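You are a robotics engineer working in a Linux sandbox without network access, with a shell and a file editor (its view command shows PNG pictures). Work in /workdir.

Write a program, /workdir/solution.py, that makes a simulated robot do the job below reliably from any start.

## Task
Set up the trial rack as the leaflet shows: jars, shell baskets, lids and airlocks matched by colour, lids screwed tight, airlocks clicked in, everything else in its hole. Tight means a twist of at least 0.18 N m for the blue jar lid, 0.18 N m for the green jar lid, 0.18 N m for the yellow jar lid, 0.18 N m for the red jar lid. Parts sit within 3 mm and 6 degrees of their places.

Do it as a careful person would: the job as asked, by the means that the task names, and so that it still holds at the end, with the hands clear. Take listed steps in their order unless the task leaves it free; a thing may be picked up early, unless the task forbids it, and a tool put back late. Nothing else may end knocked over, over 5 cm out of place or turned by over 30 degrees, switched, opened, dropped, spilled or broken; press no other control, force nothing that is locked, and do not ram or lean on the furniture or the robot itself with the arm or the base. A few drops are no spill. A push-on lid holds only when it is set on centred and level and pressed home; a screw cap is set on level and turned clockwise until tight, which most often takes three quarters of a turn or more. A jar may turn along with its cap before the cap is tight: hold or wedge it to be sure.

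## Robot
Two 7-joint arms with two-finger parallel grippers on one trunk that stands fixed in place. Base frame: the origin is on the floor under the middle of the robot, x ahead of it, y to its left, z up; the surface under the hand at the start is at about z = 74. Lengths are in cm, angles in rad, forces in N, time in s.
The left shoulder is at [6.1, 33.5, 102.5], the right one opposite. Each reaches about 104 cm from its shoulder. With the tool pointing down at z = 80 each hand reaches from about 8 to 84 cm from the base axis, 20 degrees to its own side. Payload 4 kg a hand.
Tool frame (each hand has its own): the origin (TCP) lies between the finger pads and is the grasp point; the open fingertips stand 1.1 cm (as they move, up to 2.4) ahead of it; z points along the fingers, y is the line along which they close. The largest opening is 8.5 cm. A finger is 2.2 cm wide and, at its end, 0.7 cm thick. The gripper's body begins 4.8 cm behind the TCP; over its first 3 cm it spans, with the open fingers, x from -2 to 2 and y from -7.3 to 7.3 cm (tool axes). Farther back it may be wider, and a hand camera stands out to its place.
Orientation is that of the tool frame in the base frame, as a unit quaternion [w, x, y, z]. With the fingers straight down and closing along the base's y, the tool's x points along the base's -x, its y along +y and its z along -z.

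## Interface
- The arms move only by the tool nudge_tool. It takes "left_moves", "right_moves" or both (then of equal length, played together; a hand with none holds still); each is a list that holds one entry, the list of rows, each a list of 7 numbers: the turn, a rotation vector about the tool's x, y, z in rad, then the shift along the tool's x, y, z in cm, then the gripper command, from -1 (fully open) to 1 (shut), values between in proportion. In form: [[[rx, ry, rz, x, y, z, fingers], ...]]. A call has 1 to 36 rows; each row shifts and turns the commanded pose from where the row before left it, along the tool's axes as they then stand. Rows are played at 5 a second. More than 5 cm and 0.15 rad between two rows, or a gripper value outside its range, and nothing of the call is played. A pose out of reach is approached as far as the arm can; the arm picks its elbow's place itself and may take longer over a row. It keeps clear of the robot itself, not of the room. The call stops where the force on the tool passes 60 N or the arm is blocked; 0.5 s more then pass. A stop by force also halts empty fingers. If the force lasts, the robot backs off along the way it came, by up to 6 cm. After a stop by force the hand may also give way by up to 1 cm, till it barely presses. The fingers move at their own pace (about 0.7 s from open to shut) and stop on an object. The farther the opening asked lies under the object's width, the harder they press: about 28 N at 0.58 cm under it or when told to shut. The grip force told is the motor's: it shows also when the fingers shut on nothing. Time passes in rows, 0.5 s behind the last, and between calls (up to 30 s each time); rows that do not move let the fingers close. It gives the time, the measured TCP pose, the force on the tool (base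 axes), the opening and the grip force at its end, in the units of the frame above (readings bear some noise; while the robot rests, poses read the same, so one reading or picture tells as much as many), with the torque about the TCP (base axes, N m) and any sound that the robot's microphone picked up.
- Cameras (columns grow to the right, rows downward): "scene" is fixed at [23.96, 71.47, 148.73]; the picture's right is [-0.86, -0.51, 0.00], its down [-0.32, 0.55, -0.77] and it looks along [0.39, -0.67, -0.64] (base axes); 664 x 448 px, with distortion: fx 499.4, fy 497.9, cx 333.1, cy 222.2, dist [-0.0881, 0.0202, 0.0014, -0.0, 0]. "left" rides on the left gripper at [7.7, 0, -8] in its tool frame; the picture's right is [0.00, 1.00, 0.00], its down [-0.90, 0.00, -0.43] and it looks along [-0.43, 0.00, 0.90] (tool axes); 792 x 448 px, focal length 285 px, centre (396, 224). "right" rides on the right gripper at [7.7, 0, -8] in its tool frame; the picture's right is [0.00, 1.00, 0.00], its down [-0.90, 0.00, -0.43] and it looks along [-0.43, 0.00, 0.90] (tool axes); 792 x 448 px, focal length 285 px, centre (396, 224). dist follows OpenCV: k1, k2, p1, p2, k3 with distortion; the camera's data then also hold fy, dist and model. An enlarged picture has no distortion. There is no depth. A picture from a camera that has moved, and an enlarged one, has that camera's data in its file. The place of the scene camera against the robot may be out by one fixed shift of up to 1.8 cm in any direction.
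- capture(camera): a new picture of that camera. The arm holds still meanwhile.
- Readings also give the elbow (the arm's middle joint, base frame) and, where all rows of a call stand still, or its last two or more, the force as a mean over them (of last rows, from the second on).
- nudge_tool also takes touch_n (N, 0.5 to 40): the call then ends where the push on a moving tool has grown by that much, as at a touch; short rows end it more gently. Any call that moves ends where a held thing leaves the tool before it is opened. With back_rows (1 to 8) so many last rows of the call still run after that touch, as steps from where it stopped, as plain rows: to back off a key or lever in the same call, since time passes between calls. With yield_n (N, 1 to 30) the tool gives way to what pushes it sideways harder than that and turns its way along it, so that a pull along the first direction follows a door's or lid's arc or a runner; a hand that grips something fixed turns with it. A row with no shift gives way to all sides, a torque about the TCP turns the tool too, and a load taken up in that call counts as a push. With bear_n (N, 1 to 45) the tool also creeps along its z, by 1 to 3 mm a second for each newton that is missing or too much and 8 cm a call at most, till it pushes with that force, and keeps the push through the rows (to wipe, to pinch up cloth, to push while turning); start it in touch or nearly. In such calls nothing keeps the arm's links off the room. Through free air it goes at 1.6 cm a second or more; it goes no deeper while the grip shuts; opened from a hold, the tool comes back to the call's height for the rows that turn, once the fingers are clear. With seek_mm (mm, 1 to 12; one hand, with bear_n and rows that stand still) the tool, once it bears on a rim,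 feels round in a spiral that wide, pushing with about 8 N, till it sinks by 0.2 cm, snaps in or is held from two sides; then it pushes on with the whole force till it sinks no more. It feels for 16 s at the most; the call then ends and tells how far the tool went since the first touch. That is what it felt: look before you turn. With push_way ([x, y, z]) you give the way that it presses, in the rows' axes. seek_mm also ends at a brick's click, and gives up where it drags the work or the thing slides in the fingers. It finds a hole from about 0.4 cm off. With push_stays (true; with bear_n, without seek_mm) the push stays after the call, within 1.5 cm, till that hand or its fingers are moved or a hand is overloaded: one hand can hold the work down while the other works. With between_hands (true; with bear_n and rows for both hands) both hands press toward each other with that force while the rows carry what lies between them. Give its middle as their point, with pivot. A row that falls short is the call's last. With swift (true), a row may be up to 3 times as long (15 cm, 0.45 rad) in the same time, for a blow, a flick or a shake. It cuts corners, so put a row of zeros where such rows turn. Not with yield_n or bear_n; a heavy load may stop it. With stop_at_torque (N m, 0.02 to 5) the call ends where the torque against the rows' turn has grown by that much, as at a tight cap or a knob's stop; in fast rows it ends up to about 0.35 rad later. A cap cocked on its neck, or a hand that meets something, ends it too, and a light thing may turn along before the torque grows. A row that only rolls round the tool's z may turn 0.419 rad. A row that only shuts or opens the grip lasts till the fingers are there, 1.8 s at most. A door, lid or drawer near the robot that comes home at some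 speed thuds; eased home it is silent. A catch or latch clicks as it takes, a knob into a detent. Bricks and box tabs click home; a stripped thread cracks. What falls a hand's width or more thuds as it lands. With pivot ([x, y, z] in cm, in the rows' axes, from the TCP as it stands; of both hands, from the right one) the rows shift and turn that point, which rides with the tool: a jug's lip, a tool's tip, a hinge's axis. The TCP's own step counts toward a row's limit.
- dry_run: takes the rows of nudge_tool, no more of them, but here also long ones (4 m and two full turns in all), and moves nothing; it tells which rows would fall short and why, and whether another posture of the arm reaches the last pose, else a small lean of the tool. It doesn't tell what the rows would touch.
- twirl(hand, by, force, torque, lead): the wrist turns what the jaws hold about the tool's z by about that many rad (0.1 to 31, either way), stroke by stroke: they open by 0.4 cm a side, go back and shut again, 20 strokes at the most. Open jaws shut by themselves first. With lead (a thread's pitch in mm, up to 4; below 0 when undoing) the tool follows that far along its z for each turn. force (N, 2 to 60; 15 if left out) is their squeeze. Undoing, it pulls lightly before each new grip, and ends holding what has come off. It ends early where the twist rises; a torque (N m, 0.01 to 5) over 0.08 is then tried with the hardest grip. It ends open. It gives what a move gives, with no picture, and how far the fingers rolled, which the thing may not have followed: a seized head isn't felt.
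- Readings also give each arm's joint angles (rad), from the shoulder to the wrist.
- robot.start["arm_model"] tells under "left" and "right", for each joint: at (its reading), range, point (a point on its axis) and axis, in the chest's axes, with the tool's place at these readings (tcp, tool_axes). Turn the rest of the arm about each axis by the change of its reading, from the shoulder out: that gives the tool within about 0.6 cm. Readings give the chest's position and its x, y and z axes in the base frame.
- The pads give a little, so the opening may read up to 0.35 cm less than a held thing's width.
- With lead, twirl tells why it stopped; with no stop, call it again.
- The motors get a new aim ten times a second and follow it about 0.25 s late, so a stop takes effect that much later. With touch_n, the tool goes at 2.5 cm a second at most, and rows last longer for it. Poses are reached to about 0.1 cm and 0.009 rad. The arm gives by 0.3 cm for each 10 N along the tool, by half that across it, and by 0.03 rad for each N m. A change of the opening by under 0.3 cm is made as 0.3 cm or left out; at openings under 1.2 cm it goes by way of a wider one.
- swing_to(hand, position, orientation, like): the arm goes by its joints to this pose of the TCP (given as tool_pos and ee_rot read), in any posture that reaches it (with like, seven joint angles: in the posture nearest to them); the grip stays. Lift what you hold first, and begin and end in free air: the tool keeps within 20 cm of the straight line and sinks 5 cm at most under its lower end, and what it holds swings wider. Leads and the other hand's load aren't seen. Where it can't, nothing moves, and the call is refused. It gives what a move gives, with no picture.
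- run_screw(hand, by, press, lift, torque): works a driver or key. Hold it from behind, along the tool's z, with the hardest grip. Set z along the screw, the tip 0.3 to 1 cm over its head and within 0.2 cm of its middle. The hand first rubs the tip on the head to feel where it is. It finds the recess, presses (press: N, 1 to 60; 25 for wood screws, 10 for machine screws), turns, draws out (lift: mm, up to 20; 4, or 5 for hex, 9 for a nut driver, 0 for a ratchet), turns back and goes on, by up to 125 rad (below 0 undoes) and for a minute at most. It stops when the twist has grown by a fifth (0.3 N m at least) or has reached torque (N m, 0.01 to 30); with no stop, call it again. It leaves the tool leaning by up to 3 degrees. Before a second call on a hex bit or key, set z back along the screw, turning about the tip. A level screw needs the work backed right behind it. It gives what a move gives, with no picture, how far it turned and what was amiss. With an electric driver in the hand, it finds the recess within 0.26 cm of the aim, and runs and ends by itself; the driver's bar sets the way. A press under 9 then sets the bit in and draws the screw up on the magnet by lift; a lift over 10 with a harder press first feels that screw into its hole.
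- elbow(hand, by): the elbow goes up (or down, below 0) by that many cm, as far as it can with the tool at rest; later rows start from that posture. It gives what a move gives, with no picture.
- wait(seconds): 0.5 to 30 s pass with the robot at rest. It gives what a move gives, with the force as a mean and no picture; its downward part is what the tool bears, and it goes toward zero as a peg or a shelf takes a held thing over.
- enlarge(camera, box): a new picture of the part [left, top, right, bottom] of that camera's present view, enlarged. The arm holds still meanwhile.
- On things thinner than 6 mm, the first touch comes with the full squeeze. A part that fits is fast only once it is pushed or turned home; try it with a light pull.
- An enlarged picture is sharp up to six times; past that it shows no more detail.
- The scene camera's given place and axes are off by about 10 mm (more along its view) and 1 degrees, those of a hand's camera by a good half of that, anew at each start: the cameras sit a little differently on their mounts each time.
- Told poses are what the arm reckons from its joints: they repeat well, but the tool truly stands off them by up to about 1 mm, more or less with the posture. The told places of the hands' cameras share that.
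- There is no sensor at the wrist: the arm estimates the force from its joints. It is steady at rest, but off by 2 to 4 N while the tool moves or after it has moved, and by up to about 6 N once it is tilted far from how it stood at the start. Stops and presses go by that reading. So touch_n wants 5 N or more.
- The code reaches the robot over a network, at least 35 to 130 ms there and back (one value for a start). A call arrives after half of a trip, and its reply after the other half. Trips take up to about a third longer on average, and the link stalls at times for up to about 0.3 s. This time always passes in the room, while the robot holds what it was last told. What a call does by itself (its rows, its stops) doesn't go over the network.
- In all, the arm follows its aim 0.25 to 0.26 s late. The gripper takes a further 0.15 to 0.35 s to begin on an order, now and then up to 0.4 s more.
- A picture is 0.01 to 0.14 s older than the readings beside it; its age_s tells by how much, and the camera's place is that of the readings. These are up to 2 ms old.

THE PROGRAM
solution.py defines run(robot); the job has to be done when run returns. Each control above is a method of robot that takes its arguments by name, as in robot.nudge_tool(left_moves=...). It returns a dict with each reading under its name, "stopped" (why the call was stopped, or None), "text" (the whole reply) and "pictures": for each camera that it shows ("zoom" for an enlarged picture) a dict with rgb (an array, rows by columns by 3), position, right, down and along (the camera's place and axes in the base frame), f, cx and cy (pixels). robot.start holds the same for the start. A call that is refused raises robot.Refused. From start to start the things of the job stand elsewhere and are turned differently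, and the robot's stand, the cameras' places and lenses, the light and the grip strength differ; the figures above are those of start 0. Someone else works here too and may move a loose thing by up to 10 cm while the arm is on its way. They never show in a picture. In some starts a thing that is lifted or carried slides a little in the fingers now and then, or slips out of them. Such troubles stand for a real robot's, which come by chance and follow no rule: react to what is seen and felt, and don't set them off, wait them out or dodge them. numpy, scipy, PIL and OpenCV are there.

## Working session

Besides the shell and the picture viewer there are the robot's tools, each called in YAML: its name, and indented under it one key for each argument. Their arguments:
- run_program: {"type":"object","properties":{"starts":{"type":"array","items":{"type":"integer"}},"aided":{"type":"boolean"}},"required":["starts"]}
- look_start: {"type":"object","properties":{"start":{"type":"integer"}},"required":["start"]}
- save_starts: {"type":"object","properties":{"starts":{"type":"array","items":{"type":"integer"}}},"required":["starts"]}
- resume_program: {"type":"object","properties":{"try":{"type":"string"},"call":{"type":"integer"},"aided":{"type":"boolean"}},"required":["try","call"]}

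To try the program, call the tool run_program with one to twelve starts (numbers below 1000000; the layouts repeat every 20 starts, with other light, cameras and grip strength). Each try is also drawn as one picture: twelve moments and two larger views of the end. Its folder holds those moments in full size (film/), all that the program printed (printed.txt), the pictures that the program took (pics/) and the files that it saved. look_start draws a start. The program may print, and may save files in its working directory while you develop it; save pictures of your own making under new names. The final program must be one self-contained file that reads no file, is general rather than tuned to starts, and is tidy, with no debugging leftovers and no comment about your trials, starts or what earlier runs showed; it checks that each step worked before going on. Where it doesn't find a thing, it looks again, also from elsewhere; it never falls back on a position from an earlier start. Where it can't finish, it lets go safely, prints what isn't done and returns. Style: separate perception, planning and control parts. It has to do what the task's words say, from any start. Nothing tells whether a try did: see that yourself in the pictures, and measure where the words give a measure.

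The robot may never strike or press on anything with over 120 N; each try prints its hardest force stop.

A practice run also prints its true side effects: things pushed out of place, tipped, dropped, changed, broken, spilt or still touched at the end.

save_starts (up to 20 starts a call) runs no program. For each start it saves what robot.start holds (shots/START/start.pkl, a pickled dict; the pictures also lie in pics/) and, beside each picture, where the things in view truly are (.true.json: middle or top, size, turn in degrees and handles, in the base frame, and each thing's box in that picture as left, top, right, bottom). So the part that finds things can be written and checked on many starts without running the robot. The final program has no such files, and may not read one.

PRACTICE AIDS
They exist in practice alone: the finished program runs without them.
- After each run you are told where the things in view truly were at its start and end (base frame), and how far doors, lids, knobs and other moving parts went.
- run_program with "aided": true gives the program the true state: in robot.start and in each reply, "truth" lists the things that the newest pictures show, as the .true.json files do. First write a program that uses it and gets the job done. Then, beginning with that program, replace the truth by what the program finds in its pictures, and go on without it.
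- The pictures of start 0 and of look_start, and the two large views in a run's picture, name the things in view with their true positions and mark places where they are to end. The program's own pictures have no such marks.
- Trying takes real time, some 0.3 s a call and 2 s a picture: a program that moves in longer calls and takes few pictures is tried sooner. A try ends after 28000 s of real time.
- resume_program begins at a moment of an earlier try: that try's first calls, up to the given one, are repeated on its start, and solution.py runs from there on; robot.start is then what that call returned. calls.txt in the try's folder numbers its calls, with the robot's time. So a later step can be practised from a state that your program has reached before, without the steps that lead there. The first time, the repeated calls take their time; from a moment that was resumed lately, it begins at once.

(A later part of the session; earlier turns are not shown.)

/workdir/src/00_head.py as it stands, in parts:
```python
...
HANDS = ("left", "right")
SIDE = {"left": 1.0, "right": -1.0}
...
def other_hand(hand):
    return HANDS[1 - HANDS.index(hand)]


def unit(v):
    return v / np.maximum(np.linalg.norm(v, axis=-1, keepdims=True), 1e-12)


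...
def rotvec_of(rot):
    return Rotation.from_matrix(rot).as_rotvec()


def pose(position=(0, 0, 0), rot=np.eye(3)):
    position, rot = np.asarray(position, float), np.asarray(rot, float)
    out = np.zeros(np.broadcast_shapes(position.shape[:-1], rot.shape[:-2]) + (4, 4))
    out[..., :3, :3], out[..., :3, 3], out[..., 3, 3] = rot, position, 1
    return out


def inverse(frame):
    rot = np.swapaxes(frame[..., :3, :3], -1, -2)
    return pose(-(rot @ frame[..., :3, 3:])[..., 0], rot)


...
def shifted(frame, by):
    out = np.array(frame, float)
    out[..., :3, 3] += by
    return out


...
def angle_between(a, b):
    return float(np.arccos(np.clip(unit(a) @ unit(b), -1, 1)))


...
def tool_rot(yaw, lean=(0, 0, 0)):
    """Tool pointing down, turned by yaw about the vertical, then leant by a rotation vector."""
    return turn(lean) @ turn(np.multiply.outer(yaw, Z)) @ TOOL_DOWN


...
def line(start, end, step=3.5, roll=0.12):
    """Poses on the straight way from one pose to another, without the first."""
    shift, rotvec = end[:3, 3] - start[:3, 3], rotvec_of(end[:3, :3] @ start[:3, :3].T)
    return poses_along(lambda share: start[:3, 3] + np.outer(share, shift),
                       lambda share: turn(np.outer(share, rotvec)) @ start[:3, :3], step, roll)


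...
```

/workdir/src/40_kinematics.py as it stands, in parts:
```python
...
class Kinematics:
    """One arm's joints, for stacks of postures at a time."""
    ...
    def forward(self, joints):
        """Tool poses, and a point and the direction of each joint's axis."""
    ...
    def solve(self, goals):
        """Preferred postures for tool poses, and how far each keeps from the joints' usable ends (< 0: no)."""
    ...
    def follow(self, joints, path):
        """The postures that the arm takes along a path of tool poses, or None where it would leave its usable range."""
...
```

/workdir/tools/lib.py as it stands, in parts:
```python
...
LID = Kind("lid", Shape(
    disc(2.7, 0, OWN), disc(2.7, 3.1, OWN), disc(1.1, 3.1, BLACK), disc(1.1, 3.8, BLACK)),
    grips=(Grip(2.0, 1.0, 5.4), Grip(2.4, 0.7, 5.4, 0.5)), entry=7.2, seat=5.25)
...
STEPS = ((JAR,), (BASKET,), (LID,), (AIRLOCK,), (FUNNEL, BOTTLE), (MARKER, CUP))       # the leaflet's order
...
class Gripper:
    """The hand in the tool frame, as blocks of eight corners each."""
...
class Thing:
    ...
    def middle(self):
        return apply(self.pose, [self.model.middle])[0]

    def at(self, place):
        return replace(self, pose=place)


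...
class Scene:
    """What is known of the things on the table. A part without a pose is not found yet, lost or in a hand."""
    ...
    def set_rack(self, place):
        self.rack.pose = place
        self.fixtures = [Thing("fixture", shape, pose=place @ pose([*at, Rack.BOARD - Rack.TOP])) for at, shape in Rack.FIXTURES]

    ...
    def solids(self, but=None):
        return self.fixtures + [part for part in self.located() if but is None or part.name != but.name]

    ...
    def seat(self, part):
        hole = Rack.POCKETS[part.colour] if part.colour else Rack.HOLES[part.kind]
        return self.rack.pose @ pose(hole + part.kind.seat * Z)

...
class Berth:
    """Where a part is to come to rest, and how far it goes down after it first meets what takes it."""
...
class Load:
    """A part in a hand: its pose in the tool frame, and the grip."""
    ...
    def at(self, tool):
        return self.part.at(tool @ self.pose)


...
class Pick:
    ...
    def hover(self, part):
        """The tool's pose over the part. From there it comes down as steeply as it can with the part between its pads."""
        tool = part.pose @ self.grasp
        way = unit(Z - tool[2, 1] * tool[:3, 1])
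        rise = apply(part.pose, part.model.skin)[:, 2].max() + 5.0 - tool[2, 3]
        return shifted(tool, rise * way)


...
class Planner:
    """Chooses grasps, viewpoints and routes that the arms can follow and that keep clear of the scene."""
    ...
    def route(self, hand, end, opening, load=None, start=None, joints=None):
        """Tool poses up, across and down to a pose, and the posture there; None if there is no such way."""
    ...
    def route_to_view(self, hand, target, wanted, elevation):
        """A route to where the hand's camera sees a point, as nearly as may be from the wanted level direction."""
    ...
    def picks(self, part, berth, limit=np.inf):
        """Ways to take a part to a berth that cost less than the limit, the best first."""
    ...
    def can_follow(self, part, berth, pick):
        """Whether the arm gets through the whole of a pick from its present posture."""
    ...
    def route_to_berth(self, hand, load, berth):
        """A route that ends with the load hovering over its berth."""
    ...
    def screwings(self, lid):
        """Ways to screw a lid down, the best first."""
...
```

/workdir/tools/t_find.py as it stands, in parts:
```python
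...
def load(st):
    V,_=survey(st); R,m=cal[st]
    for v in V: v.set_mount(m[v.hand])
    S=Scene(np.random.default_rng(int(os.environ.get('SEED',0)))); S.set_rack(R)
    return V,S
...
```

```bash
cd /workdir && cat tools/data.py tools/t_find.py tools/build.py; ls tools runs; ls /tmp/*.pkl
```

```text
import sys,glob,time,json,pickle,os; sys.path.insert(0,'/workdir/tools')
from lib import *
import lib
np.set_printoptions(precision=3,suppress=True,linewidth=170)
PAL=np.array([[60,60,60],[255,80,0],[0,200,0],[0,255,255],[0,0,255],[200,120,255],[0,130,255],[0,70,120],[170,170,170],[255,255,255],[0,0,0],[120,120,255],[120,0,120]],np.uint8)
def rundir(st): return glob.glob(f'/workdir/runs/{st}' if '_' in str(st) else f'/workdir/runs/00[789]_start{st}')[0]
def pic(f):
    p=json.load(open(f[:-4]+'.json')); p['rgb']=cv2.imread(f)[:,:,::-1].copy(); return p
def mkview(h,p,opening,bal,mount):
    tool=View(h,p,bal,mount,[]).tool
    return View(h,p,bal,mount,apply(tool,Gripper.fingers(opening).reshape(-1,3)).reshape(-1,8,3))
def survey(st,n=6):
    r=rundir(st); out=[]; bals={}
    for h in HANDS:
        fs=sorted(glob.glob(f'{r}/pics/*_{h}.png'))[1:n+1]; ps=[pic(f) for f in fs]
        bals[h]=wood_balance([p['rgb'] for p in ps[:2]])
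        for f,p in zip(fs,ps):
            v=mkview(h,p,1.4,bals[h],np.eye(4)); v.file=f; out.append(v)
    return out,bals
def truth(st):
    log=pickle.load(open(rundir(st)+'/log.pkl','rb')); T={}
    for n,kw,r,p in log:
        for t in r.get('truth',[]): T.setdefault(t['name'],t)
    return T
def draw(view,things,k=2,blockers=(),reach=2,im=None):
    if im is None: im=cv2.resize(view.rgb[:,:,::-1],None,fx=k,fy=k,interpolation=cv2.INTER_CUBIC)
    for t in things:
        if t.pose is None: continue
        e=visible_edges(t,view,[b for b in blockers if b.name!=t.name])
        if len(e.points)==0: continue
        n,o,_,ex=trace_edges(e,view,reach); ex=~ex; at=view.project(e.points)
        for p,oo,x in zip(at,o,ex):
            c=(0,255,0) if abs(oo)<0.6 else (0,255,255) if abs(oo)<1.3 else (255,255,0) if x else (255,0,255)
            cv2.circle(im,tuple(np.round(((p+.5)*k-.5)*16).astype(int)),16,c,-1,cv2.LINE_AA,4)
    return im
from data import *
cal=pickle.load(open('/tmp/cal.pkl','rb'))
TN={'funnel':'small pink funnel','bottle':'small vinegar bottle','marker':'batch marker','cup':'dosing cup'}
def tname(p): return TN.get(p.name) or f"{p.colour} "+{'jar':'trial jar','basket':'shell basket','lid':'jar lid','airlock':'airlock'}[p.kind.name]
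def load(st):
    V,_=survey(st); R,m=cal[st]
    for v in V: v.set_mount(m[v.hand])
    S=Scene(np.random.default_rng(int(os.environ.get('SEED',0)))); S.set_rack(R)
    return V,S
if __name__=='__main__':
  lib.DEBUG='DEBUG' in os.environ
  for st in map(int,sys.argv[1:]):
    V,S=load(st); t=time.time(); rack=S.rack; leaf=S.leaflet
    leaf.pose=find_leaflet(leaf,rack,V,S.rng); c=rack.pose[:3,3]
    S.find(V,S.parts,[c[0]-30,c[1]-68,73.6],[c[0]+28,c[1]+68,86])
    T=truth(st); msg=[]; errs=[]
    for p in S.parts:
        if p.pose is None: msg.append(f'{p.name} MISSING'); continue
        tilt=np.degrees(np.arccos(min(1,p.pose[2,2]))); tr=T.get(tname(p))
        if tr:
            e=p.middle-tr['centre']; errs.append(np.abs(e).max())
            dy=(np.degrees(rotvec_of(p.pose[:3,:3])[2])-tr['yaw']+45)%90-45 if p.kind.likeness and tilt<5 else 0
            if np.abs(e).max()>0.3 or abs(tilt-tr['tilt'])>4 or abs(dy)>3: msg.append(f"{p.name} e{e.round(1)} tilt {tilt:.0f}/{tr['tilt']} dyaw {dy:.0f}")
        elif tilt>1: msg.append(f'({p.name} {tilt:.0f})')
    print(st,'%.1f'%(time.time()-t),'med %.2f'%np.median(errs),'; '.join(msg),flush=True)
    pickle.dump((leaf.pose,{p.name:p.pose for p in S.parts}),open(f'/tmp/found{st}.pkl','wb'))
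#!/usr/bin/env python3
"""build.py [extra files...]: concatenates src/*.py (+ extras) into solution.py and lib.py"""
import glob,sys,os
os.chdir('/workdir')
body=''.join(open(f).read() for f in sorted(glob.glob('src/[0-9]*.py')))
open('tools/lib.py','w').write(body)
open('solution.py','w').write(body.rstrip('\n')+'\n'+''.join('\n\n'+open(f).read() for f in sys.argv[1:]))
runs:
002_start0
003_start0
004_start0
005_start0
006_start0
007_start20
007_start21
007_start22
007_start23
008_start24
008_start25
008_start26
008_start27
008_start28
008_start29
008_start30
008_start31
009_start32
009_start33
009_start34
009_start35
009_start36
009_start37
009_start38
009_start39
010_start0

tools:
ba.py
build.py
colstat.py
data.py
exp2.py
exp3.py
exp4.py
exp_base.py
exp_rig.py
lab.py
lib.py
mont.py
prof.py
t_find.py
t_held.py
t_lab.py
t_leaf.py
t_mk.py
t_mk2.py
t_ov.py
t_rack.py
t_reach.py
t_ref.py
/tmp/cal.pkl
/tmp/cams3.pkl
/tmp/ch.pkl
/tmp/found20.pkl
/tmp/found21.pkl
/tmp/found22.pkl
/tmp/found23.pkl
/tmp/found24.pkl
/tmp/found25.pkl
/tmp/found26.pkl
/tmp/found27.pkl
/tmp/found28.pkl
/tmp/found29.pkl
/tmp/found30.pkl
/tmp/found31.pkl
/tmp/found32.pkl
/tmp/found33.pkl
/tmp/found34.pkl
/tmp/found35.pkl
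/tmp/found36.pkl
/tmp/found37.pkl
/tmp/found38.pkl
/tmp/found39.pkl
```

View /workdir/start0/pics/000_scene.png

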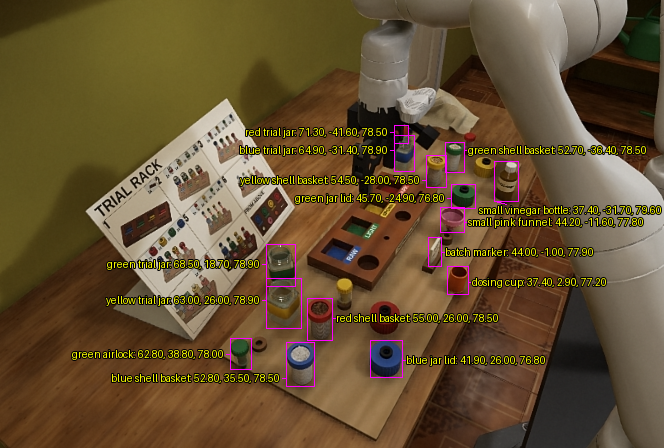

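```bash
cd /workdir && cat tools/exp_rig.py tools/exp4.py; cat tools/exp3.py | head -80; python3 -c "
import pickle
s=pickle.load(open('shots/0/start.pkl','rb'))
print({k:(v if k not in('pictures','arm_model','text') else '...') for k,v in s.items()})
print(s['pictures'].keys(), s['pictures']['left'].keys())
"
```

```text
import pickle, time
def qR(q): return Rotation.from_quat([q[1],q[2],q[3],q[0]]).as_matrix()
def G(w): return float(np.clip(1-2*w/8.5,-1,1))
def TP(p,yaw=0,lean=(0,0,0)): return pose(p,tool_rot(np.radians(yaw),np.radians(lean)))
class H:
    def __init__(s,robot):
        s.r=robot; s.last=robot.start; s.grip={'left':-1,'right':-1}; s.log=[]
        s.cmd={h:s.pose(h) for h in HANDS}; s.k={h:Kinematics(h,robot.start) for h in HANDS}; s.quiet=False
    def pose(s,h): return pose(s.last[h+'_tool_pos'], qR(s.last[h+'_ee_rot']))
    def call(s,name,**kw):
        t=time.time()
        r=getattr(s.r,name)(**kw)
        if 'left_tool_pos' in r: s.last=r
        s.log.append((name,kw,{k:v for k,v in r.items() if k!='pictures'},{c:{k:v for k,v in p.items() if k!='rgb'} for c,p in r.get('pictures',{}).items()}))
        s.dt=time.time()-t; s.save()
        return r
    def extra(s,r):
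        return [l for l in r['text'].split('\n') if not l.startswith(('left_','right_','chest','time_s','left joints','right joints'))]
    def rows(s,h,path):
        out=[]
        for T in path:
            D=inverse(s.cmd[h])@T; s.cmd[h]=T
            out.append([float(x) for x in (*rotvec_of(D[:3,:3]),*D[:3,3],s.grip[h])])
        return out
    def both(s,goals):
        rows={h:s.rows(h,s.k[h].line(s.cmd[h],T)) for h,T in goals.items()}
        n=max(map(len,rows.values()))
        for h in rows: rows[h]+=[[0,0,0,0,0,0,s.grip[h]]]*(n-len(rows[h]))
        for i in range(0,n,36): r=s.call('nudge_tool',**{h+'_moves':[v[i:i+36]] for h,v in rows.items()})
        if s.extra(r): print(s.extra(r)); s.cmd={h:s.pose(h) for h in HANDS}
    def swing(s,h,T):
        q,m=s.k[h].solve(T); x,y,z,w=Rotation.from_matrix(T[:3,:3]).as_quat()
        r=s.call('swing_to',hand=h,position=T[:3,3].tolist(),orientation=[w,x,y,z],like=q[0].tolist())
        s.cmd[h]=s.pose(h); print('swing',h,r['time_s'],np.round(s.cmd[h][:3,3]-T[:3,3],2),np.round(r[h+'_joint angles']-q[0],2),s.extra(r)); s.cmd[h]=T
    def move(s,h,T=None,g=None,step=4.,pad=0,**kw):
        if g is not None: s.grip[h]=g
        if T is None: T=s.cmd[h]
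        elif np.shape(T)==(3,): T=pose(T,s.cmd[h][:3,:3])
        rows=s.rows(h,s.k[h].line(s.cmd[h],T,step))+[[0,0,0,0,0,0,s.grip[h]]]*pad
        for i in range(0,len(rows),36):
            r=s.call('nudge_tool',**{h+'_moves':[rows[i:i+36]]},**kw)
            if s.extra(r): break
        Q=s.pose(h)
        if not s.quiet or s.extra(r) or kw: print(h[0],r['time_s'],Q[:3,3].tolist(),'F',r[h+'_ft_force'],r[h+'_torque'],'o',r[h+'_opening'],r[h+'_grasp_force'],'rt%.1f'%s.dt,s.extra(r) or '')
        if r['stopped'] or kw or np.linalg.norm((Q-T)[:3,3])>.5: s.cmd[h]=Q
        return r
    def save(s): pickle.dump(s.log,open('log.pkl','wb'))
    def cap(s,h): return s.call('capture',camera=h)
    def truth(s,n):
        for t in s.last.get('truth',[]):
            if t['name']==n: print('   TRUTH',n,t['centre'],t['yaw'],t['tilt'],t['foot_top_z'],{k:v for k,v in t.items() if k not in ('name','centre','size','yaw','tilt','foot_top_z','box')} or '')
SURVEY=[(-12,18,5,0,0),(-1,19,10,15,0),(-3,40,25,5,0),(-4,22,100,-10,0),(0,20,175,-10,0)]
def run(robot):
    h=H(robot); h.quiet=True
    xr,yr=58.8,-5
    for hand in HANDS:
        q,_=h.k[hand].solve(h.cmd[hand])
        if np.abs(q[0]-robot.start[hand+'_joint angles']).max()>0.5:
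            p=h.cmd[hand][:3,3].copy(); p[2]=106
            h.swing(hand,TP(p,SIDE[hand]*15))
        h.grip[hand]=G(1.4)
    for dx,dy,yaw,pitch,_ in SURVEY:
        goals={hand:pose([xr+dx,yr+SIDE[hand]*dy,101],tool_rot(np.radians(SIDE[hand]*yaw))@turn(-np.radians(pitch)*Y)) for hand in HANDS}
        h.both(goals)
        for hand in HANDS: h.cap(hand)
    h.grip['left']=-1
    S=np.array([45,-18,103.])
    h.move('right',TP(S,-5),g=-1)
    z=np.array([0,-0.9027,-0.4303]); x=np.array([0,0.4303,-0.9027])
    L=pose([45,9,104.5],np.c_[x,np.cross(z,x),z])
    h.move('left',TP([45,20,108],90)); h.move('left',L)
    def zoom(k,cy=224):
        w,hh=792/k/2,448/k/2
        h.call('enlarge',camera='left',box=[396-w,cy-hh,396+w,cy+hh])
    for yaw in (-5,-90,-180):
        h.move('right',TP(S-[0,3,9],yaw),g=-1); zoom(1.6,250)
        if yaw!=-90:
            for w in (5.0,3.0,0):
                h.move('right',g=G(w)); zoom(2.4,215)
    def show(xy,z,yaw,w,top):
        h.move('right',TP([xy[0],xy[1],100],yaw),g=G(w+1.4))
        h.move('right',[*xy,z+5]); h.move('right',[*xy,z],step=1.5)
        r=h.move('right',g=1); print('grip',r['right_opening'],r['right_grasp_force'])
        h.move('right',[*xy,99],step=3)
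        for y2 in (-5,-90):
            h.move('right',TP(S+[0,0,top],y2)); zoom(4.5)
        h.move('right',TP([*xy,99],yaw)); h.move('right',[*xy,z+0.1],step=2); h.move('right',g=G(w+1.2)); h.move('right',[*xy,99])
    show((64.9,-31.4),82.6,-2,5,2)
    show((52.7,-36.4),83.0,-20,4.4,2)
    show((45.7,-24.9),78.3,0,5.4,0)
    show((37.4,-31.7),84.5,-10,4.2,3)
    show((44.2,-11.6),81.6,0,5.2,2)
    show((70.1,-49.9),81.2,-30,3,2)
    h.move('left',shifted(L,[0,15,5])); 
    h.move('right',TP([37.4,2.9,98],0),g=G(4.8)); h.move('right',[37.4,2.9,80.5],step=2); h.move('right',g=1); h.move('right',[37.4,2.9,98]); h.move('right',TP(S,-5)); h.move('left',L); zoom(4.5)
    h.move('right',TP(S,-90)); zoom(4.5)
SURVEY=[(-12,18,5,0,0),(-1,19,10,15,0),(-3,40,25,5,0),(-18,38,60,-10,0),(-4,28,100,-25,0),(0,20,175,-10,0)]
def run(robot):
    h=H(robot)
    m=[t for t in robot.start['truth'] if t['name']=='batch marker'][0]['centre']
    xr,yr=m[0]+14.8,m[1]-4
    for hand in HANDS:
        q,_=h.k[hand].solve(h.cmd[hand])
        if np.abs(q[0]-robot.start[hand+'_joint angles']).max()>0.5:
            p=h.cmd[hand][:3,3].copy(); p[2]=106
            h.swing(hand,TP(p,SIDE[hand]*15))
        h.grip[hand]=G(1.4)
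    for dx,dy,yaw,pitch,_ in SURVEY:
        goals={}
        for hand in HANDS:
            s=SIDE[hand]
            T=pose([xr+dx,yr+s*dy,101],tool_rot(np.radians(s*yaw))@turn(-np.radians(pitch)*Y))
            for k in range(30):
                q,mg=h.k[hand].solve(T)
                if mg[0]>0.05: break
                if abs(q[0,6])>2.7: T[:3,:3]=turn(s*0.08*Z)@T[:3,:3]
                else: T[0,3]-=1
            goals[hand]=T
        h.both(goals)
        for hand in HANDS: h.cap(hand)
{'stopped': None, 'text': '...', 'time_s': 0.0, 'left_tool_pos': [53.72, 8.12, 99.86], 'left_ee_rot': [-0.001, -0.002, 1.0, 0.0], 'left_ft_force': [0.0, 0.0, 0.0], 'left_torque': [0.0, 0.0, 0.0], 'left_opening': 8.51, 'left_grasp_force': 0.1, 'left_joint angles': [0.213, 0.639, -0.513, 1.192, 0.302, 1.386, 2.443], 'left_elbow': [30.4, 28.4, 136.4], 'right_tool_pos': [43.31, -32.87, 107.67], 'right_ee_rot': [0.001, 0.001, 1.0, 0.0], 'right_ft_force': [0.0, 0.0, 0.0], 'right_torque': [0.0, 0.0, 0.0], 'right_opening': 8.51, 'right_grasp_force': 0.0, 'right_joint angles': [2.107, -0.616, 1.438, 1.621, 0.611, 1.606, 2.466], 'right_elbow': [19.1, -52.88, 137.21], 'chest position': [0.01, 0.0, 102.48], 'chest axes': [[1.0, 0.0004, 0.0], [-0.0004, 1.0, 0.0], [0.0, 0.0, 1.0]], 'pictures': '...', 'arm_model': '...'}
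dict_keys(['scene', 'right', 'left']) dict_keys(['position', 'right', 'down', 'along', 'f', 'cx', 'cy', 'age_s', 'rgb'])
```

```bash
cd /workdir && ls runs/006_start0 | head; cat runs/006_start0/calls.txt | head -60; cat runs/006_start0/printed.txt | head -80 | cut -c1-400
```

```text
calls.txt
film
film.png
log.pkl
pics
printed.txt
solution.py
1 7.4 s swing_to
2 9.3 s nudge_tool
3 10.7 s nudge_tool
4 10.8 s capture
5 12.2 s nudge_tool
6 14.1 s nudge_tool
7 16.1 s nudge_tool
8 17.9 s nudge_tool
9 19.1 s nudge_tool
10 19.2 s capture
11 21.6 s nudge_tool
12 21.7 s capture
13 22.9 s nudge_tool
14 24.3 s nudge_tool
15 24.4 s capture
16 28.6 s nudge_tool
17 30.1 s nudge_tool
18 31.3 s nudge_tool
19 31.4 s capture
20 32.8 s nudge_tool
21 34.6 s nudge_tool
22 36.2 s nudge_tool
23 38.8 s nudge_tool
24 39.5 s nudge_tool
25 39.6 s capture
26 43.2 s nudge_tool
27 43.3 s capture
28 44.6 s nudge_tool
29 45.8 s nudge_tool
30 45.9 s capture
31 48.1 s nudge_tool
32 49.6 s nudge_tool
33 49.8 s capture
34 51.2 s nudge_tool
35 52.9 s nudge_tool
36 55.0 s nudge_tool
37 57.2 s nudge_tool
38 58.2 s nudge_tool
39 58.3 s capture
40 60.6 s nudge_tool
41 60.7 s capture
42 105.2 s twirl
43 105.3 s capture
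44 106.1 s nudge_tool
45 107.3 s nudge_tool
46 111.1 s nudge_tool
47 111.2 s capture
48 115.2 s nudge_tool
49 117.9 s nudge_tool
50 119.9 s nudge_tool
51 120.0 s capture
52 121.4 s nudge_tool
53 122.6 s nudge_tool
54 125.1 s nudge_tool
55 127.9 s nudge_tool
56 128.7 s nudge_tool
57 128.8 s capture
58 134.5 s nudge_tool
59 134.6 s capture
60 136.6 s nudge_tool
swing right 7.4 [0.   0.02 0.  ] [ 0.02 -0.    0.02  0.   -0.   -0.    0.01] []
grip 4.99 27.8
l 21.6 [61.91, -0.76, 81.72] F [-1.1, 0.8, 1.8] [-0.09, -0.2, 0.19] o 4.99 28.0 rt6.3 ["stopped in row 9 (left hand): the force on the tool changed by as much as was asked; the commanded pose now lies on the row's line, as far along as the tool got"]
   TRUTH green trial jar [61.9, -0.8, 79.7] 90.0 0 [75.7, 83.7] 
   TRUTH green trial jar [61.9, -0.8, 79.7] 90.0 0 [75.7, 83.7] 
grip 4.31 27.1
r 43.2 [61.81, -0.72, 86.07] F [-1.0, 0.2, 2.0] [-0.09, -0.14, 0.23] o 4.31 27.7 rt7.5 ["stopped in row 15 (right hand): the force on the tool changed by as much as was asked; the commanded pose now lies on the row's line, as far along as the tool got"]
   TRUTH green shell basket [61.8, -0.7, 81.5] -168.0 0 [77.9, 85.1] 
   TRUTH green shell basket [61.8, -0.7, 81.5] -168.0 0 [77.9, 85.1] 
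grip 5.37 28.1
r 60.6 [61.83, -0.74, 86.21] F [-0.9, 0.8, 1.3] [-0.05, -0.05, 0.35] o 5.37 27.7 rt4.4 ["stopped in row 8 (right hand): the force on the tool changed by as much as was asked; the commanded pose now lies on the row's line, as far along as the tool got"]
   TRUTH green jar lid [62.0, -0.7, 85.0] -172.0 0 [83.1, 87.0] 
time_s: 105.2
left_tool_pos: [38.12, 44.88, 105.14]
left_ee_rot: [0.0, -0.381, 0.925, 0.001]
left_ft_force: [-0.6, 0.9, 0.0]
left_mean force: [-0.59, 0.85, 0.08]
left_torque: [-0.14, -0.25, -0.01]
left_opening: 6.25
left_grasp_force: 0.1
left_joint angles: [-0.581, 0.105, -0.251, 1.737, 0.03, 1.306, 2.684]
left_elbow: [9.2, 35.8, 144.3]
right_tool_pos: [61.96, -0.8, 85.63]
right_ee_rot: [0.004, 0.883, 0.469, -0.003]
right_ft_force: [-1.6, -0.7, 0.7]
right_mean force: [-1.61, -0.66, 0.59]
right_torque: [0.21, -0.35, 0.47]
right_opening: 6.69
right_grasp_force: 0.1
right_joint angles: [0.475, 0.979, -0.127, 0.904, 0.119, 1.269, 0.393]
right_elbow: [37.3, -17.51, 126.01]
chest position: [0.01, 0.0, 102.48]
chest axes: [[1.0, 0.0, 0.0], [0.0, 1.0, 0.0], [0.0, 0.0, 1.0]]
fingers rolled: 9.233
strokes: 5
stopped: the twist at the wrist rose to the torque asked for 76.40585279464722
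   TRUTH green jar lid [62.0, -0.8, 84.4] 7.0 0 [82.5, 86.3] 
   TRUTH green trial jar [62.0, -0.8, 79.7] 90.0 0 [75.7, 83.7] 
   TRUTH green jar lid [62.0, -0.8, 84.4] 7.0 0 [82.5, 86.3] 
grip 2.99 27.3
l 134.5 [62.14, -0.81, 89.89] F [-0.2, 1.5, -1.2] [-0.37, -0.16, -0.03] o 2.97 27.8 rt10.2 ['heard: snap', "stopped in row 25 (left hand): the force on the tool changed by as much as was asked; the commanded pose now lies on the row's line, as far along as the tool got"]
   TRUTH green airlock [62.1, -0.8, 88.6] -179.0 1 [85.5, 91.7] 
   TRUTH green airlock [62.1, -0.7, 88.4] -179.0 0 [85.3, 91.5] 
grip 5.19 28.2
l 150.8 [54.49, -0.5, 82.5] F [-0.3, 0.7, 0.6] [-0.13, -0.23, 0.12] o 5.19 27.5 rt3.8 ["stopped in row 9 (left hand): the force on the tool changed by as much as was asked; the commanded pose now lies on the row's line, as far along as the tool got"]
   TRUTH small pink funnel [54.5, -0.5, 78.8] -45.0 0 [75.9, 81.7] 
   TRUTH small pink funnel [54.5, -0.5, 78.8] -45.0 0 [75.9, 81.7] 
grip 3.37 28.3
l 168.6 [54.52, -9.05, 80.77] F [-0.8, 2.1, 0.9] [-0.3, -0.28, -0.03] o 3.37 27.7 rt4.9 ["stopped in row 11 (left hand): the force on the tool changed by as much as was asked; the commanded pose now lies on the row's line, as far along as the tool got"]
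   TRUTH dosing cup [54.6, -9.1, 78.0] 127.0 0 [75.7, 80.3] 
   TRUTH dosing cup [54.5, -9.0, 78.0] 127.0 0 [75.7, 80.3] 
grip 4.51 27.8
r 192.9 [54.48, -17.53, 84.02] F [-0.9, 1.4, 0.6] [-0.08, -0.2, 0.51] o 4.49 27.9 rt3.7 ["stopped in row 6 (right hand): the force on the tool changed by as much as was asked; the commanded pose now lies on the row's line, as far along as the tool got"]
   TRUTH batch marker [54.4, -17.5, 80.9] -90.0 1 [77.9, 83.9] 
   TRUTH batch marker [57.3, -17.5, 78.2] -89.0 90 [77.9, 78.5] 
grip 4.16 27.4
r 212.8 [54.62, 8.05, 83.32] F [-2.3, -0.8, 1.8] [-0.01, -0.44, 0.33] o 4.16 27.7 rt5.2 ["stopped in row 11 (right hand): the force on the tool changed by as much as was asked; the commanded pose now lies on the row's line, as far along as the tool got"]
   TRUTH small vinegar bottle [54.5, 8.1, 80.5] 97.0 0 [75.7, 85.2] 
   TRUTH small vinegar bottle [54.5, 8.1, 80.4] 97.0 0 [75.7, 85.2] 
```

```bash
cd /workdir && python3 tools/build.py && cat > tools/t_plan.py <<'EOF'
from data import *
cal=pickle.load(open('/tmp/cal.pkl','rb'))
class FB:
    def __init__(s,start):
        s.arms={h:Kinematics(h,start) for h in HANDS}; s.tools={}; s.joints={}; s.asked={h:1.4 for h in HANDS}
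        for h in HANDS: s.park(h)
    def park(s,h):
        s.tools[h]=pose([38,SIDE[h]*48,106],tool_rot(SIDE[h]*0.5)); q,m=s.arms[h].solve(s.tools[h]); s.joints[h]=q[0]; assert m[0]>0
    def go(s,h,path):
        q=s.arms[h].follow(s.joints[h],path); s.joints[h]=q[-1]; s.tools[h]=path[-1]
def scene(st):
    S=Scene(np.random.default_rng(0)); S.set_rack(cal[st][0]); S.leaflet.pose,P=pickle.load(open(f'/tmp/found{st}.pkl','rb'))
    for p in S.parts: p.pose=P[p.name]
    return S
if __name__=='__main__':
  for st in map(int,sys.argv[1:]):
    S=scene(st); start=pickle.load(open(f'/workdir/shots/{st%20}/start.pkl','rb')); B=FB(start); PL=Planner(S,B); msg=[]; t0=time.time()
    V='V' in os.environ
    for step in STEPS:
        todo=[p for p in S.parts if p.kind in step and p.pose is not None]
        while todo:
            t=time.time(); best=None
            for p in todo:
                for h in HANDS: B.park(h)
                berth=Berth(S.seat(p),p.kind.entry-p.kind.seat); n=0
                for pick in itertools.islice(PL.picks(p,berth,best[0].cost if best else np.inf),20):
                    n+=1
                    if PL.can_follow(p,berth,pick): best=(pick,p,berth,n); break
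                if best and best[0].cost<1.2: break
            if not best:
                msg.append('NONE '+','.join(p.name for p in todo)); 
                for p in todo: p.pose=S.seat(p)
                break
            pick,p,berth,n=best; h=pick.hand; t1=time.time()
            hov=pick.hover(p); B.go(h,PL.route(h,hov,pick.opening)[0]); B.go(h,line(hov,p.pose@pick.grasp))
            load=Load(p,inverse(pick.grasp),pick.grip); p.pose=None
            path=PL.route_to_berth(h,load,berth); B.go(h,path); t2=time.time()
            held=load.at(B.tools[h]); o=other_hand(h)
            w=B.tools[h][:3,1]*np.sign(B.tools[h][1,1]*SIDE[o]+1e-9)
            view=PL.route_to_view(o,held.middle,unit(w-0.3*X),0.7)
            tilt=np.degrees(np.arccos(-pick.grasp[2,2]))
            va=None
            if view is not None:
                e=(view[-1]@Gripper.CAMERA)[:3,3]-held.middle; va=(round(np.degrees(angle_between(e*[1,1,0],w*[1,1,0]))),round(np.linalg.norm(e)))
            line_=f'{p.name} {h[0]} c{pick.cost:.1f} tilt{tilt:.0f} g{p.kind.grips.index(pick.grip)} o{pick.opening} n{n} rows{len(path)} view{va} t{t1-t:.1f}/{t2-t1:.1f}/{time.time()-t2:.1f}'
            if V or pick.cost>2.5 or n>1 or view is None or va[0]>50: msg.append(line_)
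            p.pose=berth.pose; todo.remove(p)
            if p.kind is LID:
                for h in HANDS: B.park(h)
                sc=next(PL.screwings(p),None)
                if sc is None or not sc.upright: msg.append(f'screw {p.name} '+('NONE' if sc is None else f'tilt {np.degrees(np.arccos(-sc.stroke[0][2,2])):.0f}'))
                p.pose=shifted(p.pose,-0.65*Z)
    print(st,'%.0fs'%(time.time()-t0),*msg,sep='\n    ',flush=True)
EOF
cd tools && V=1 OMP_NUM_THREADS=1 python3 t_plan.py 20
```

```text
Traceback (most recent call last):
  File "/workdir/tools/t_plan.py", line 17, in <module>
    S=scene(st); start=pickle.load(open(f'/workdir/shots/{st%20}/start.pkl','rb')); B=FB(start); PL=Planner(S,B); msg=[]; t0=time.time()
                                                                                      ~~^^^^^^^
  File "/workdir/tools/t_plan.py", line 6, in __init__
    for h in HANDS: s.park(h)
                    ~~~~~~^^^
  File "/workdir/tools/t_plan.py", line 8, in park
    s.tools[h]=pose([38,SIDE[h]*48,106],tool_rot(SIDE[h]*0.5)); q,m=s.arms[h].solve(s.tools[h]); s.joints[h]=q[0]; assert m[0]>0
                                                                                                                          ^^^^^^
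AssertionError
```

```bash
cd /workdir/tools && cat > /tmp/a.py <<'EOF'
import sys; sys.path.insert(0,'/workdir/tools')
from data import *
start=pickle.load(open(f'/workdir/shots/0/start.pkl','rb'))
for h in HANDS:
    k=Kinematics(h,start)
    T,_,_=k.forward(np.array([start[h+'_joint angles']])); print(T[0], start[h+'_tool_pos'])
    for yaw in (-1.5,-1,-.5,0,.5,1,1.5,2,2.5,3,3.5,4):
        print(h,yaw,k.solve(pose([38,SIDE[h]*48,106],tool_rot(SIDE[h]*yaw))), k.solve(pose([58,SIDE[h]*10,90],tool_rot(SIDE[h]*yaw))))
EOF
python3 /tmp/a.py
```

```text
[[-1.    -0.004 -0.002 53.685]
 [-0.004  1.     0.001  8.089]
 [ 0.002  0.001 -1.    99.833]
 [ 0.     0.     0.     1.   ]] [53.72, 8.12, 99.86]
left -1.5 (array([[-0.958,  0.153, -0.6  ,  1.677,  0.089,  1.339, -1.298]]), array([0.611])) (array([[ 0.119,  0.816, -0.6  ,  1.241,  0.454,  1.217, -2.366]]), array([0.484]))
left -1 (array([[-0.958,  0.153, -0.6  ,  1.677,  0.089,  1.339, -1.798]]), array([0.611])) (array([[ 0.119,  0.815, -0.6  ,  1.241,  0.454,  1.217, -2.866]]), array([-0.016]))
left -0.5 (array([[-0.958,  0.153, -0.6  ,  1.677,  0.089,  1.339, -2.298]]), array([0.552])) (array([[ 0.119,  0.815, -0.6  ,  1.241,  0.454,  1.217,  2.917]]), array([-0.067]))
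left 0 (array([[-0.958,  0.153, -0.6  ,  1.677,  0.089,  1.339, -2.798]]), array([0.052])) (array([[ 0.119,  0.815, -0.6  ,  1.241,  0.454,  1.217,  2.417]]), array([0.433]))
left 0.5 (array([[-0.958,  0.153, -0.6  ,  1.677,  0.089,  1.339,  2.985]]), array([-0.135])) (array([[ 0.119,  0.815, -0.6  ,  1.242,  0.454,  1.217,  1.917]]), array([0.733]))
left 1 (array([[-0.958,  0.153, -0.6  ,  1.677,  0.089,  1.339,  2.485]]), array([0.365])) (array([[ 0.119,  0.815, -0.6  ,  1.242,  0.454,  1.217,  1.417]]), array([0.733]))
left 1.5 (array([[-0.958,  0.153, -0.6  ,  1.677,  0.088,  1.339,  1.985]]), array([0.611])) (array([[ 0.119,  0.815, -0.6  ,  1.241,  0.454,  1.217,  0.917]]), array([0.733]))
left 2 (array([[-0.958,  0.153, -0.6  ,  1.677,  0.088,  1.339,  1.485]]), array([0.611])) (array([[ 0.119,  0.815, -0.6  ,  1.241,  0.454,  1.217,  0.417]]), array([0.733]))
left 2.5 (array([[-0.958,  0.153, -0.6  ,  1.677,  0.089,  1.339,  0.985]]), array([0.611])) (array([[ 0.119,  0.815, -0.6  ,  1.241,  0.454,  1.217, -0.083]]), array([0.733]))
left 3 (array([[-0.958,  0.153, -0.6  ,  1.677,  0.089,  1.339,  0.485]]), array([0.611])) (array([[ 0.119,  0.816, -0.6  ,  1.241,  0.454,  1.217, -0.583]]), array([0.733]))
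left 3.5 (array([[-0.958,  0.153, -0.6  ,  1.677,  0.089,  1.339, -0.015]]), array([0.611])) (array([[ 0.119,  0.816, -0.6  ,  1.241,  0.454,  1.217, -1.083]]), array([0.733]))
left 4 (array([[-0.958,  0.153, -0.6  ,  1.677,  0.089,  1.339, -0.515]]), array([0.611])) (array([[ 0.119,  0.816, -0.6  ,  1.241,  0.454,  1.217, -1.583]]), array([0.733]))
[[ -1.      0.002   0.001  43.329]
 [  0.002   1.     -0.    -32.869]
 [ -0.001  -0.     -1.    107.711]
 [  0.      0.      0.      1.   ]] [43.31, -32.87, 107.67]
right -1.5 (array([[-0.959,  0.152, -0.6  ,  1.677,  0.088,  1.339, -1.298]]), array([0.611])) (array([[ 0.118,  0.815, -0.6  ,  1.242,  0.453,  1.216, -2.366]]), array([0.484]))
right -1 (array([[-0.959,  0.152, -0.6  ,  1.677,  0.088,  1.339, -1.798]]), array([0.611])) (array([[ 0.118,  0.815, -0.6  ,  1.242,  0.453,  1.216, -2.866]]), array([-0.016]))
right -0.5 (array([[-0.959,  0.153, -0.6  ,  1.677,  0.088,  1.339, -2.298]]), array([0.552])) (array([[ 0.118,  0.815, -0.6  ,  1.242,  0.453,  1.216,  2.917]]), array([-0.067]))
right 0 (array([[-0.959,  0.152, -0.6  ,  1.677,  0.088,  1.339, -2.798]]), array([0.052])) (array([[ 0.118,  0.815, -0.6  ,  1.242,  0.453,  1.216,  2.417]]), array([0.433]))
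right 0.5 (array([[-0.959,  0.152, -0.6  ,  1.677,  0.088,  1.339,  2.986]]), array([-0.136])) (array([[ 0.118,  0.815, -0.6  ,  1.242,  0.453,  1.216,  1.917]]), array([0.734]))
right 1 (array([[-0.959,  0.152, -0.6  ,  1.677,  0.088,  1.339,  2.486]]), array([0.364])) (array([[ 0.118,  0.815, -0.6  ,  1.243,  0.453,  1.216,  1.417]]), array([0.734]))
right 1.5 (array([[-0.959,  0.152, -0.6  ,  1.677,  0.088,  1.339,  1.986]]), array([0.611])) (array([[ 0.118,  0.815, -0.6  ,  1.243,  0.453,  1.216,  0.917]]), array([0.734]))
right 2 (array([[-0.959,  0.152, -0.6  ,  1.678,  0.088,  1.339,  1.486]]), array([0.611])) (array([[ 0.118,  0.815, -0.6  ,  1.243,  0.453,  1.216,  0.417]]), array([0.734]))
right 2.5 (array([[-0.959,  0.152, -0.6  ,  1.678,  0.088,  1.339,  0.986]]), array([0.611])) (array([[ 0.118,  0.815, -0.6  ,  1.243,  0.453,  1.216, -0.083]]), array([0.734]))
right 3 (array([[-0.959,  0.152, -0.6  ,  1.678,  0.088,  1.339,  0.485]]), array([0.611])) (array([[ 0.118,  0.815, -0.6  ,  1.242,  0.453,  1.216, -0.583]]), array([0.734]))
right 3.5 (array([[-0.959,  0.152, -0.6  ,  1.677,  0.088,  1.339, -0.015]]), array([0.611])) (array([[ 0.118,  0.815, -0.6  ,  1.242,  0.453,  1.216, -1.083]]), array([0.734]))
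right 4 (array([[-0.959,  0.152, -0.6  ,  1.677,  0.088,  1.339, -0.515]]), array([0.611])) (array([[ 0.118,  0.815, -0.6  ,  1.242,  0.453,  1.216, -1.583]]), array([0.734]))
```

```bash
cd /workdir/tools && sed -i 's/tool_rot(SIDE\[h\]\*0.5)/tool_rot(SIDE[h]*2.0)/' t_plan.py && V=1 OMP_NUM_THREADS=1 python3 t_plan.py 20
```

```text
20
    11s
    blue jar r c0.3 tilt10 g0 o6.6 n1 rows19 view(0, 37) t0.2/0.1/0.1
    green jar l c0.1 tilt0 g0 o6.6 n1 rows13 view(90, 37) t0.1/0.1/0.1
    yellow jar l c0.4 tilt10 g0 o6.6 n1 rows20 view(65, 37) t0.3/0.1/0.1
    red jar r c0.5 tilt10 g0 o6.6 n1 rows16 view(0, 37) t0.3/0.1/0.0
    blue basket l c0.1 tilt0 g0 o6.0 n1 rows15 view(90, 37) t0.2/0.1/0.1
    green basket r c0.1 tilt0 g0 o6.0 n1 rows17 view(0, 37) t0.2/0.1/0.1
    yellow basket r c0.1 tilt0 g0 o6.0 n1 rows13 view(17, 37) t0.2/0.1/0.1
    red basket l c0.8 tilt20 g0 o6.0 n1 rows19 view(17, 44) t1.3/0.1/0.0
    blue lid l c0.0 tiltnan g0 o7.0 n1 rows15 view(35, 37) t0.3/0.1/0.0
    green lid r c0.0 tilt0 g0 o7.0 n1 rows15 view(10, 37) t0.3/0.2/0.1
    yellow lid r c0.0 tilt0 g0 o7.0 n1 rows17 view(10, 37) t0.2/0.2/0.0
    red lid l c0.5 tilt10 g0 o7.0 n1 rows18 view(10, 37) t1.0/0.2/0.1
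    blue airlock r c0.2 tilt10 g0 o4.6 n1 rows25 view(10, 37) t0.5/0.2/0.1
    green airlock l c0.0 tilt0 g0 o4.6 n1 rows21 view(35, 37) t0.2/0.2/0.0
    yellow airlock l c0.3 tilt10 g0 o4.6 n1 rows18 view(3, 37) t0.6/0.2/0.0
    red airlock r c0.0 tilt0 g0 o4.6 n1 rows16 view(10, 37) t0.2/0.2/0.0
    funnel r c0.1 tilt0 g0 o6.8 n1 rows12 view(15, 37) t0.2/0.1/0.1
    bottle r c0.1 tilt0 g0 o5.8 n1 rows20 view(33, 37) t0.2/0.2/0.1
    marker l c0.2 tilt10 g0 o6.1 n1 rows13 view(17, 44) t0.2/0.1/0.1
    cup l c0.0 tilt0 g0 o5.0 n1 rows14 view(17, 37) t0.3/0.2/0.0/workdir/tools/t_plan.py:41: RuntimeWarning: invalid value encountered in arccos
  tilt=np.degrees(np.arccos(-pick.grasp[2,2]))
```

```bash
cd /workdir/tools && sed -i 's/np.arccos(-pick.grasp\[2,2\])/np.arccos(np.clip(-pick.grasp[2,2],-1,1))/; s/ or va\[0\]>50//' t_plan.py && (OMP_NUM_THREADS=1 python3 t_plan.py 21 22 23 24 25 26 27 28 29 > /tmp/p1.txt 2>&1 & OMP_NUM_THREADS=1 python3 t_plan.py 30 31 32 33 34 35 36 37 38 39 > /tmp/p2.txt 2>&1; wait); cat /tmp/p1.txt /tmp/p2.txt
```

```text
21
    12s
    yellow jar l c4.5 tilt75 g2 o5.9 n1 rows19 view(17, 44) t1.1/0.1/0.1
22
    17s
    blue basket l c2.6 tilt62 g0 o6.0 n1 rows34 view(0, 37) t0.9/0.3/0.1
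23
    13s
    red airlock r c4.4 tilt90 g1 o4.6 n1 rows34 view(90, 30) t2.4/0.4/0.1
    NONE blue airlock
24
    10s
25
    11s
26
    11s
    blue basket l c2.6 tilt62 g0 o6.0 n1 rows33 view(0, 37) t0.4/0.1/0.1
27
    29s
    screw blue lid tilt 6
    screw green lid tilt 6
28
    12s
    NONE green airlock
29
    10s
30
    11s
31
    18s
    yellow airlock l c0.6 tilt20 g0 o4.6 n4 rows19 view(17, 44) t2.5/0.2/0.1
32
    17s
    blue airlock r c4.5 tilt90 g1 o4.6 n1 rows25 view(17, 37) t0.7/0.2/0.0
    NONE bottle
33
    13s
    red airlock r c4.4 tilt90 g1 o4.6 n1 rows37 view(46, 30) t2.4/0.5/0.1
    NONE green airlock
    NONE cup
34
    14s
    blue airlock r c4.2 tilt75 g1 o3.9 n1 rows29 view(17, 44) t1.3/0.2/0.0
35
    11s
    green airlock l c3.0 tilt62 g1 o4.6 n1 rows26 view(17, 44) t0.9/0.2/0.1
36
    17s
    NONE blue jar
37
    13s
38
    25s
    screw green lid tilt 10
    green airlock l c0.6 tilt20 g0 o4.6 n4 rows21 view(17, 44) t2.0/0.2/0.1
39
    12s
```

```bash
cd /workdir/tools && cat > /tmp/a.py <<'EOF'
import sys; sys.path.insert(0,'/workdir/tools')
from t_plan import *
for st in range(20,40):
    S=scene(st); print(st,'rack',S.rack.pose[:2,3].round(1), np.degrees(rotvec_of(S.rack.pose[:3,:3])[2]).round(1),'leaf',S.leaflet.pose[:2,3].round(1))
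    for p in S.parts:
        if p.pose is not None and p.pose[2,2]<0.995: print('    ',p.name,p.middle.round(1),'axis',p.pose[:3,2].round(2), 'nearest',min((round(float(np.linalg.norm((o.middle-p.middle)[:2])),1),o.name) for o in S.solids(p)))
EOF
python3 /tmp/a.py
```

```text
20 rack [59. -5.] -0.0 leaf [77.3 18.2]
     red jar [ 71.2 -41.7  78.5] axis [ 0.23 -0.    0.97] nearest (8.3, 'blue airlock')
21 rack [59.  -0.1] -0.0 leaf [80.1 11.4]
     yellow jar [73.2 31.9 78.3] axis [ 0.79 -0.02  0.61] nearest (11.9, 'green jar')
22 rack [58.9 -5.1] 0.0 leaf [75.   8.2]
     blue basket [53.1 42.7 76. ] axis [-0.21  0.97  0.09] nearest (8.9, 'green airlock')
     blue lid [35.5 26.8 76.4] axis [-0.26 -0.    0.97] nearest (12.2, 'red lid')
23 rack [59.   0.1] 0.1 leaf [76.8 22.6]
     blue airlock [ 76.6 -43.   75.3] axis [ 1.   -0.03  0.02] nearest (13.7, 'red jar')
     red airlock [ 58.4 -47.4  75.3] axis [ 0.02 -1.    0.02] nearest (9.1, 'fixture')
24 rack [54.1  4.9] -0.0 leaf [72.8 24.1]
25 rack [53.9 -5. ] 0.0 leaf [75.5 16. ]
26 rack [59.  -5.1] 0.2 leaf [71.9 16.2]
     blue basket [56.8 44.5 75.8] axis [0.08 0.99 0.09] nearest (11.6, 'green airlock')
27 rack [69.  -9.9] 0.0 leaf [86.1 17.8]
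28 rack [54.  10.1] 0.0 leaf [71.8 24.8]
     green airlock [68.4 44.8 75.5] axis [ 1.   -0.01  0.02] nearest (11.0, 'yellow jar')
29 rack [48.9  0. ] 0.1 leaf [69.1 11.2]
30 rack [59.1  4.9] -0.1 leaf [80.3 23.7]
31 rack [63.9 -5. ] 0.2 leaf [86.4 12.2]
32 rack [54.1 10. ] -0.1 leaf [74.1 22.6]
     green lid [ 30.6 -19.   76.4] axis [-0.25  0.    0.97] nearest (10.7, 'yellow lid')
     blue airlock [ 71.7 -27.5  75.4] axis [ 1.   -0.04  0.02] nearest (9.6, 'bottle')
     bottle [ 71.5 -17.9  76.1] axis [1.   0.06 0.  ] nearest (9.6, 'blue airlock')
33 rack [54.1  5.1] 0.1 leaf [76.7 17.8]
     green airlock [71.  48.9 75.5] axis [1.   0.03 0.03] nearest (13.8, 'fixture')
     red airlock [ 43.4 -45.1  75.3] axis [-0.18 -0.98  0.01] nearest (13.1, 'fixture')
     cup [68.8 21.1 75.8] axis [ 1.   -0.07 -0.01] nearest (12.9, 'green jar')
34 rack [59. -0.] -0.1 leaf [81.6 12.3]
     green lid [ 35.7 -29.   76.6] axis [-0.27  0.    0.96] nearest (10.3, 'bottle')
     blue airlock [ 67.4 -52.5  75.6] axis [-0.01 -1.    0.  ] nearest (14.2, 'fixture')
35 rack [54.1 -4.9] 0.1 leaf [75.1 18.1]
     red jar [ 65.6 -37.   78.7] axis [ 0.31 -0.01  0.95] nearest (10.2, 'fixture')
     green airlock [63.1 44.6 75.7] axis [0.02 1.   0.02] nearest (11.7, 'fixture')
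36 rack [ 49.1 -10. ] 0.0 leaf [69.1 16. ]
     blue jar [ 66.  -33.3  76.6] axis [ 1.   -0.08  0.01] nearest (14.0, 'red jar')
     red lid [26.2 17.1 76.6] axis [-0.3   0.    0.95] nearest (10.4, 'cup')
37 rack [59.   5.1] -0.0 leaf [80.6 14.6]
     green lid [ 35.6 -21.6  76.5] axis [-0.26 -0.    0.97] nearest (11.3, 'yellow lid')
38 rack [69.1 -5. ] 0.0 leaf [90.  20.9]
     red jar [ 81.3 -34.7  78.5] axis [ 0.24 -0.01  0.97] nearest (9.2, 'blue airlock')
     blue lid [45.7 27.  76.4] axis [-0.27  0.01  0.96] nearest (15.5, 'red lid')
39 rack [59. -5.] -0.0 leaf [78.2  8.9]
     blue basket [57.4 43.1 76.2] axis [-0.36  0.93  0.09] nearest (10.7, 'fixture')
```

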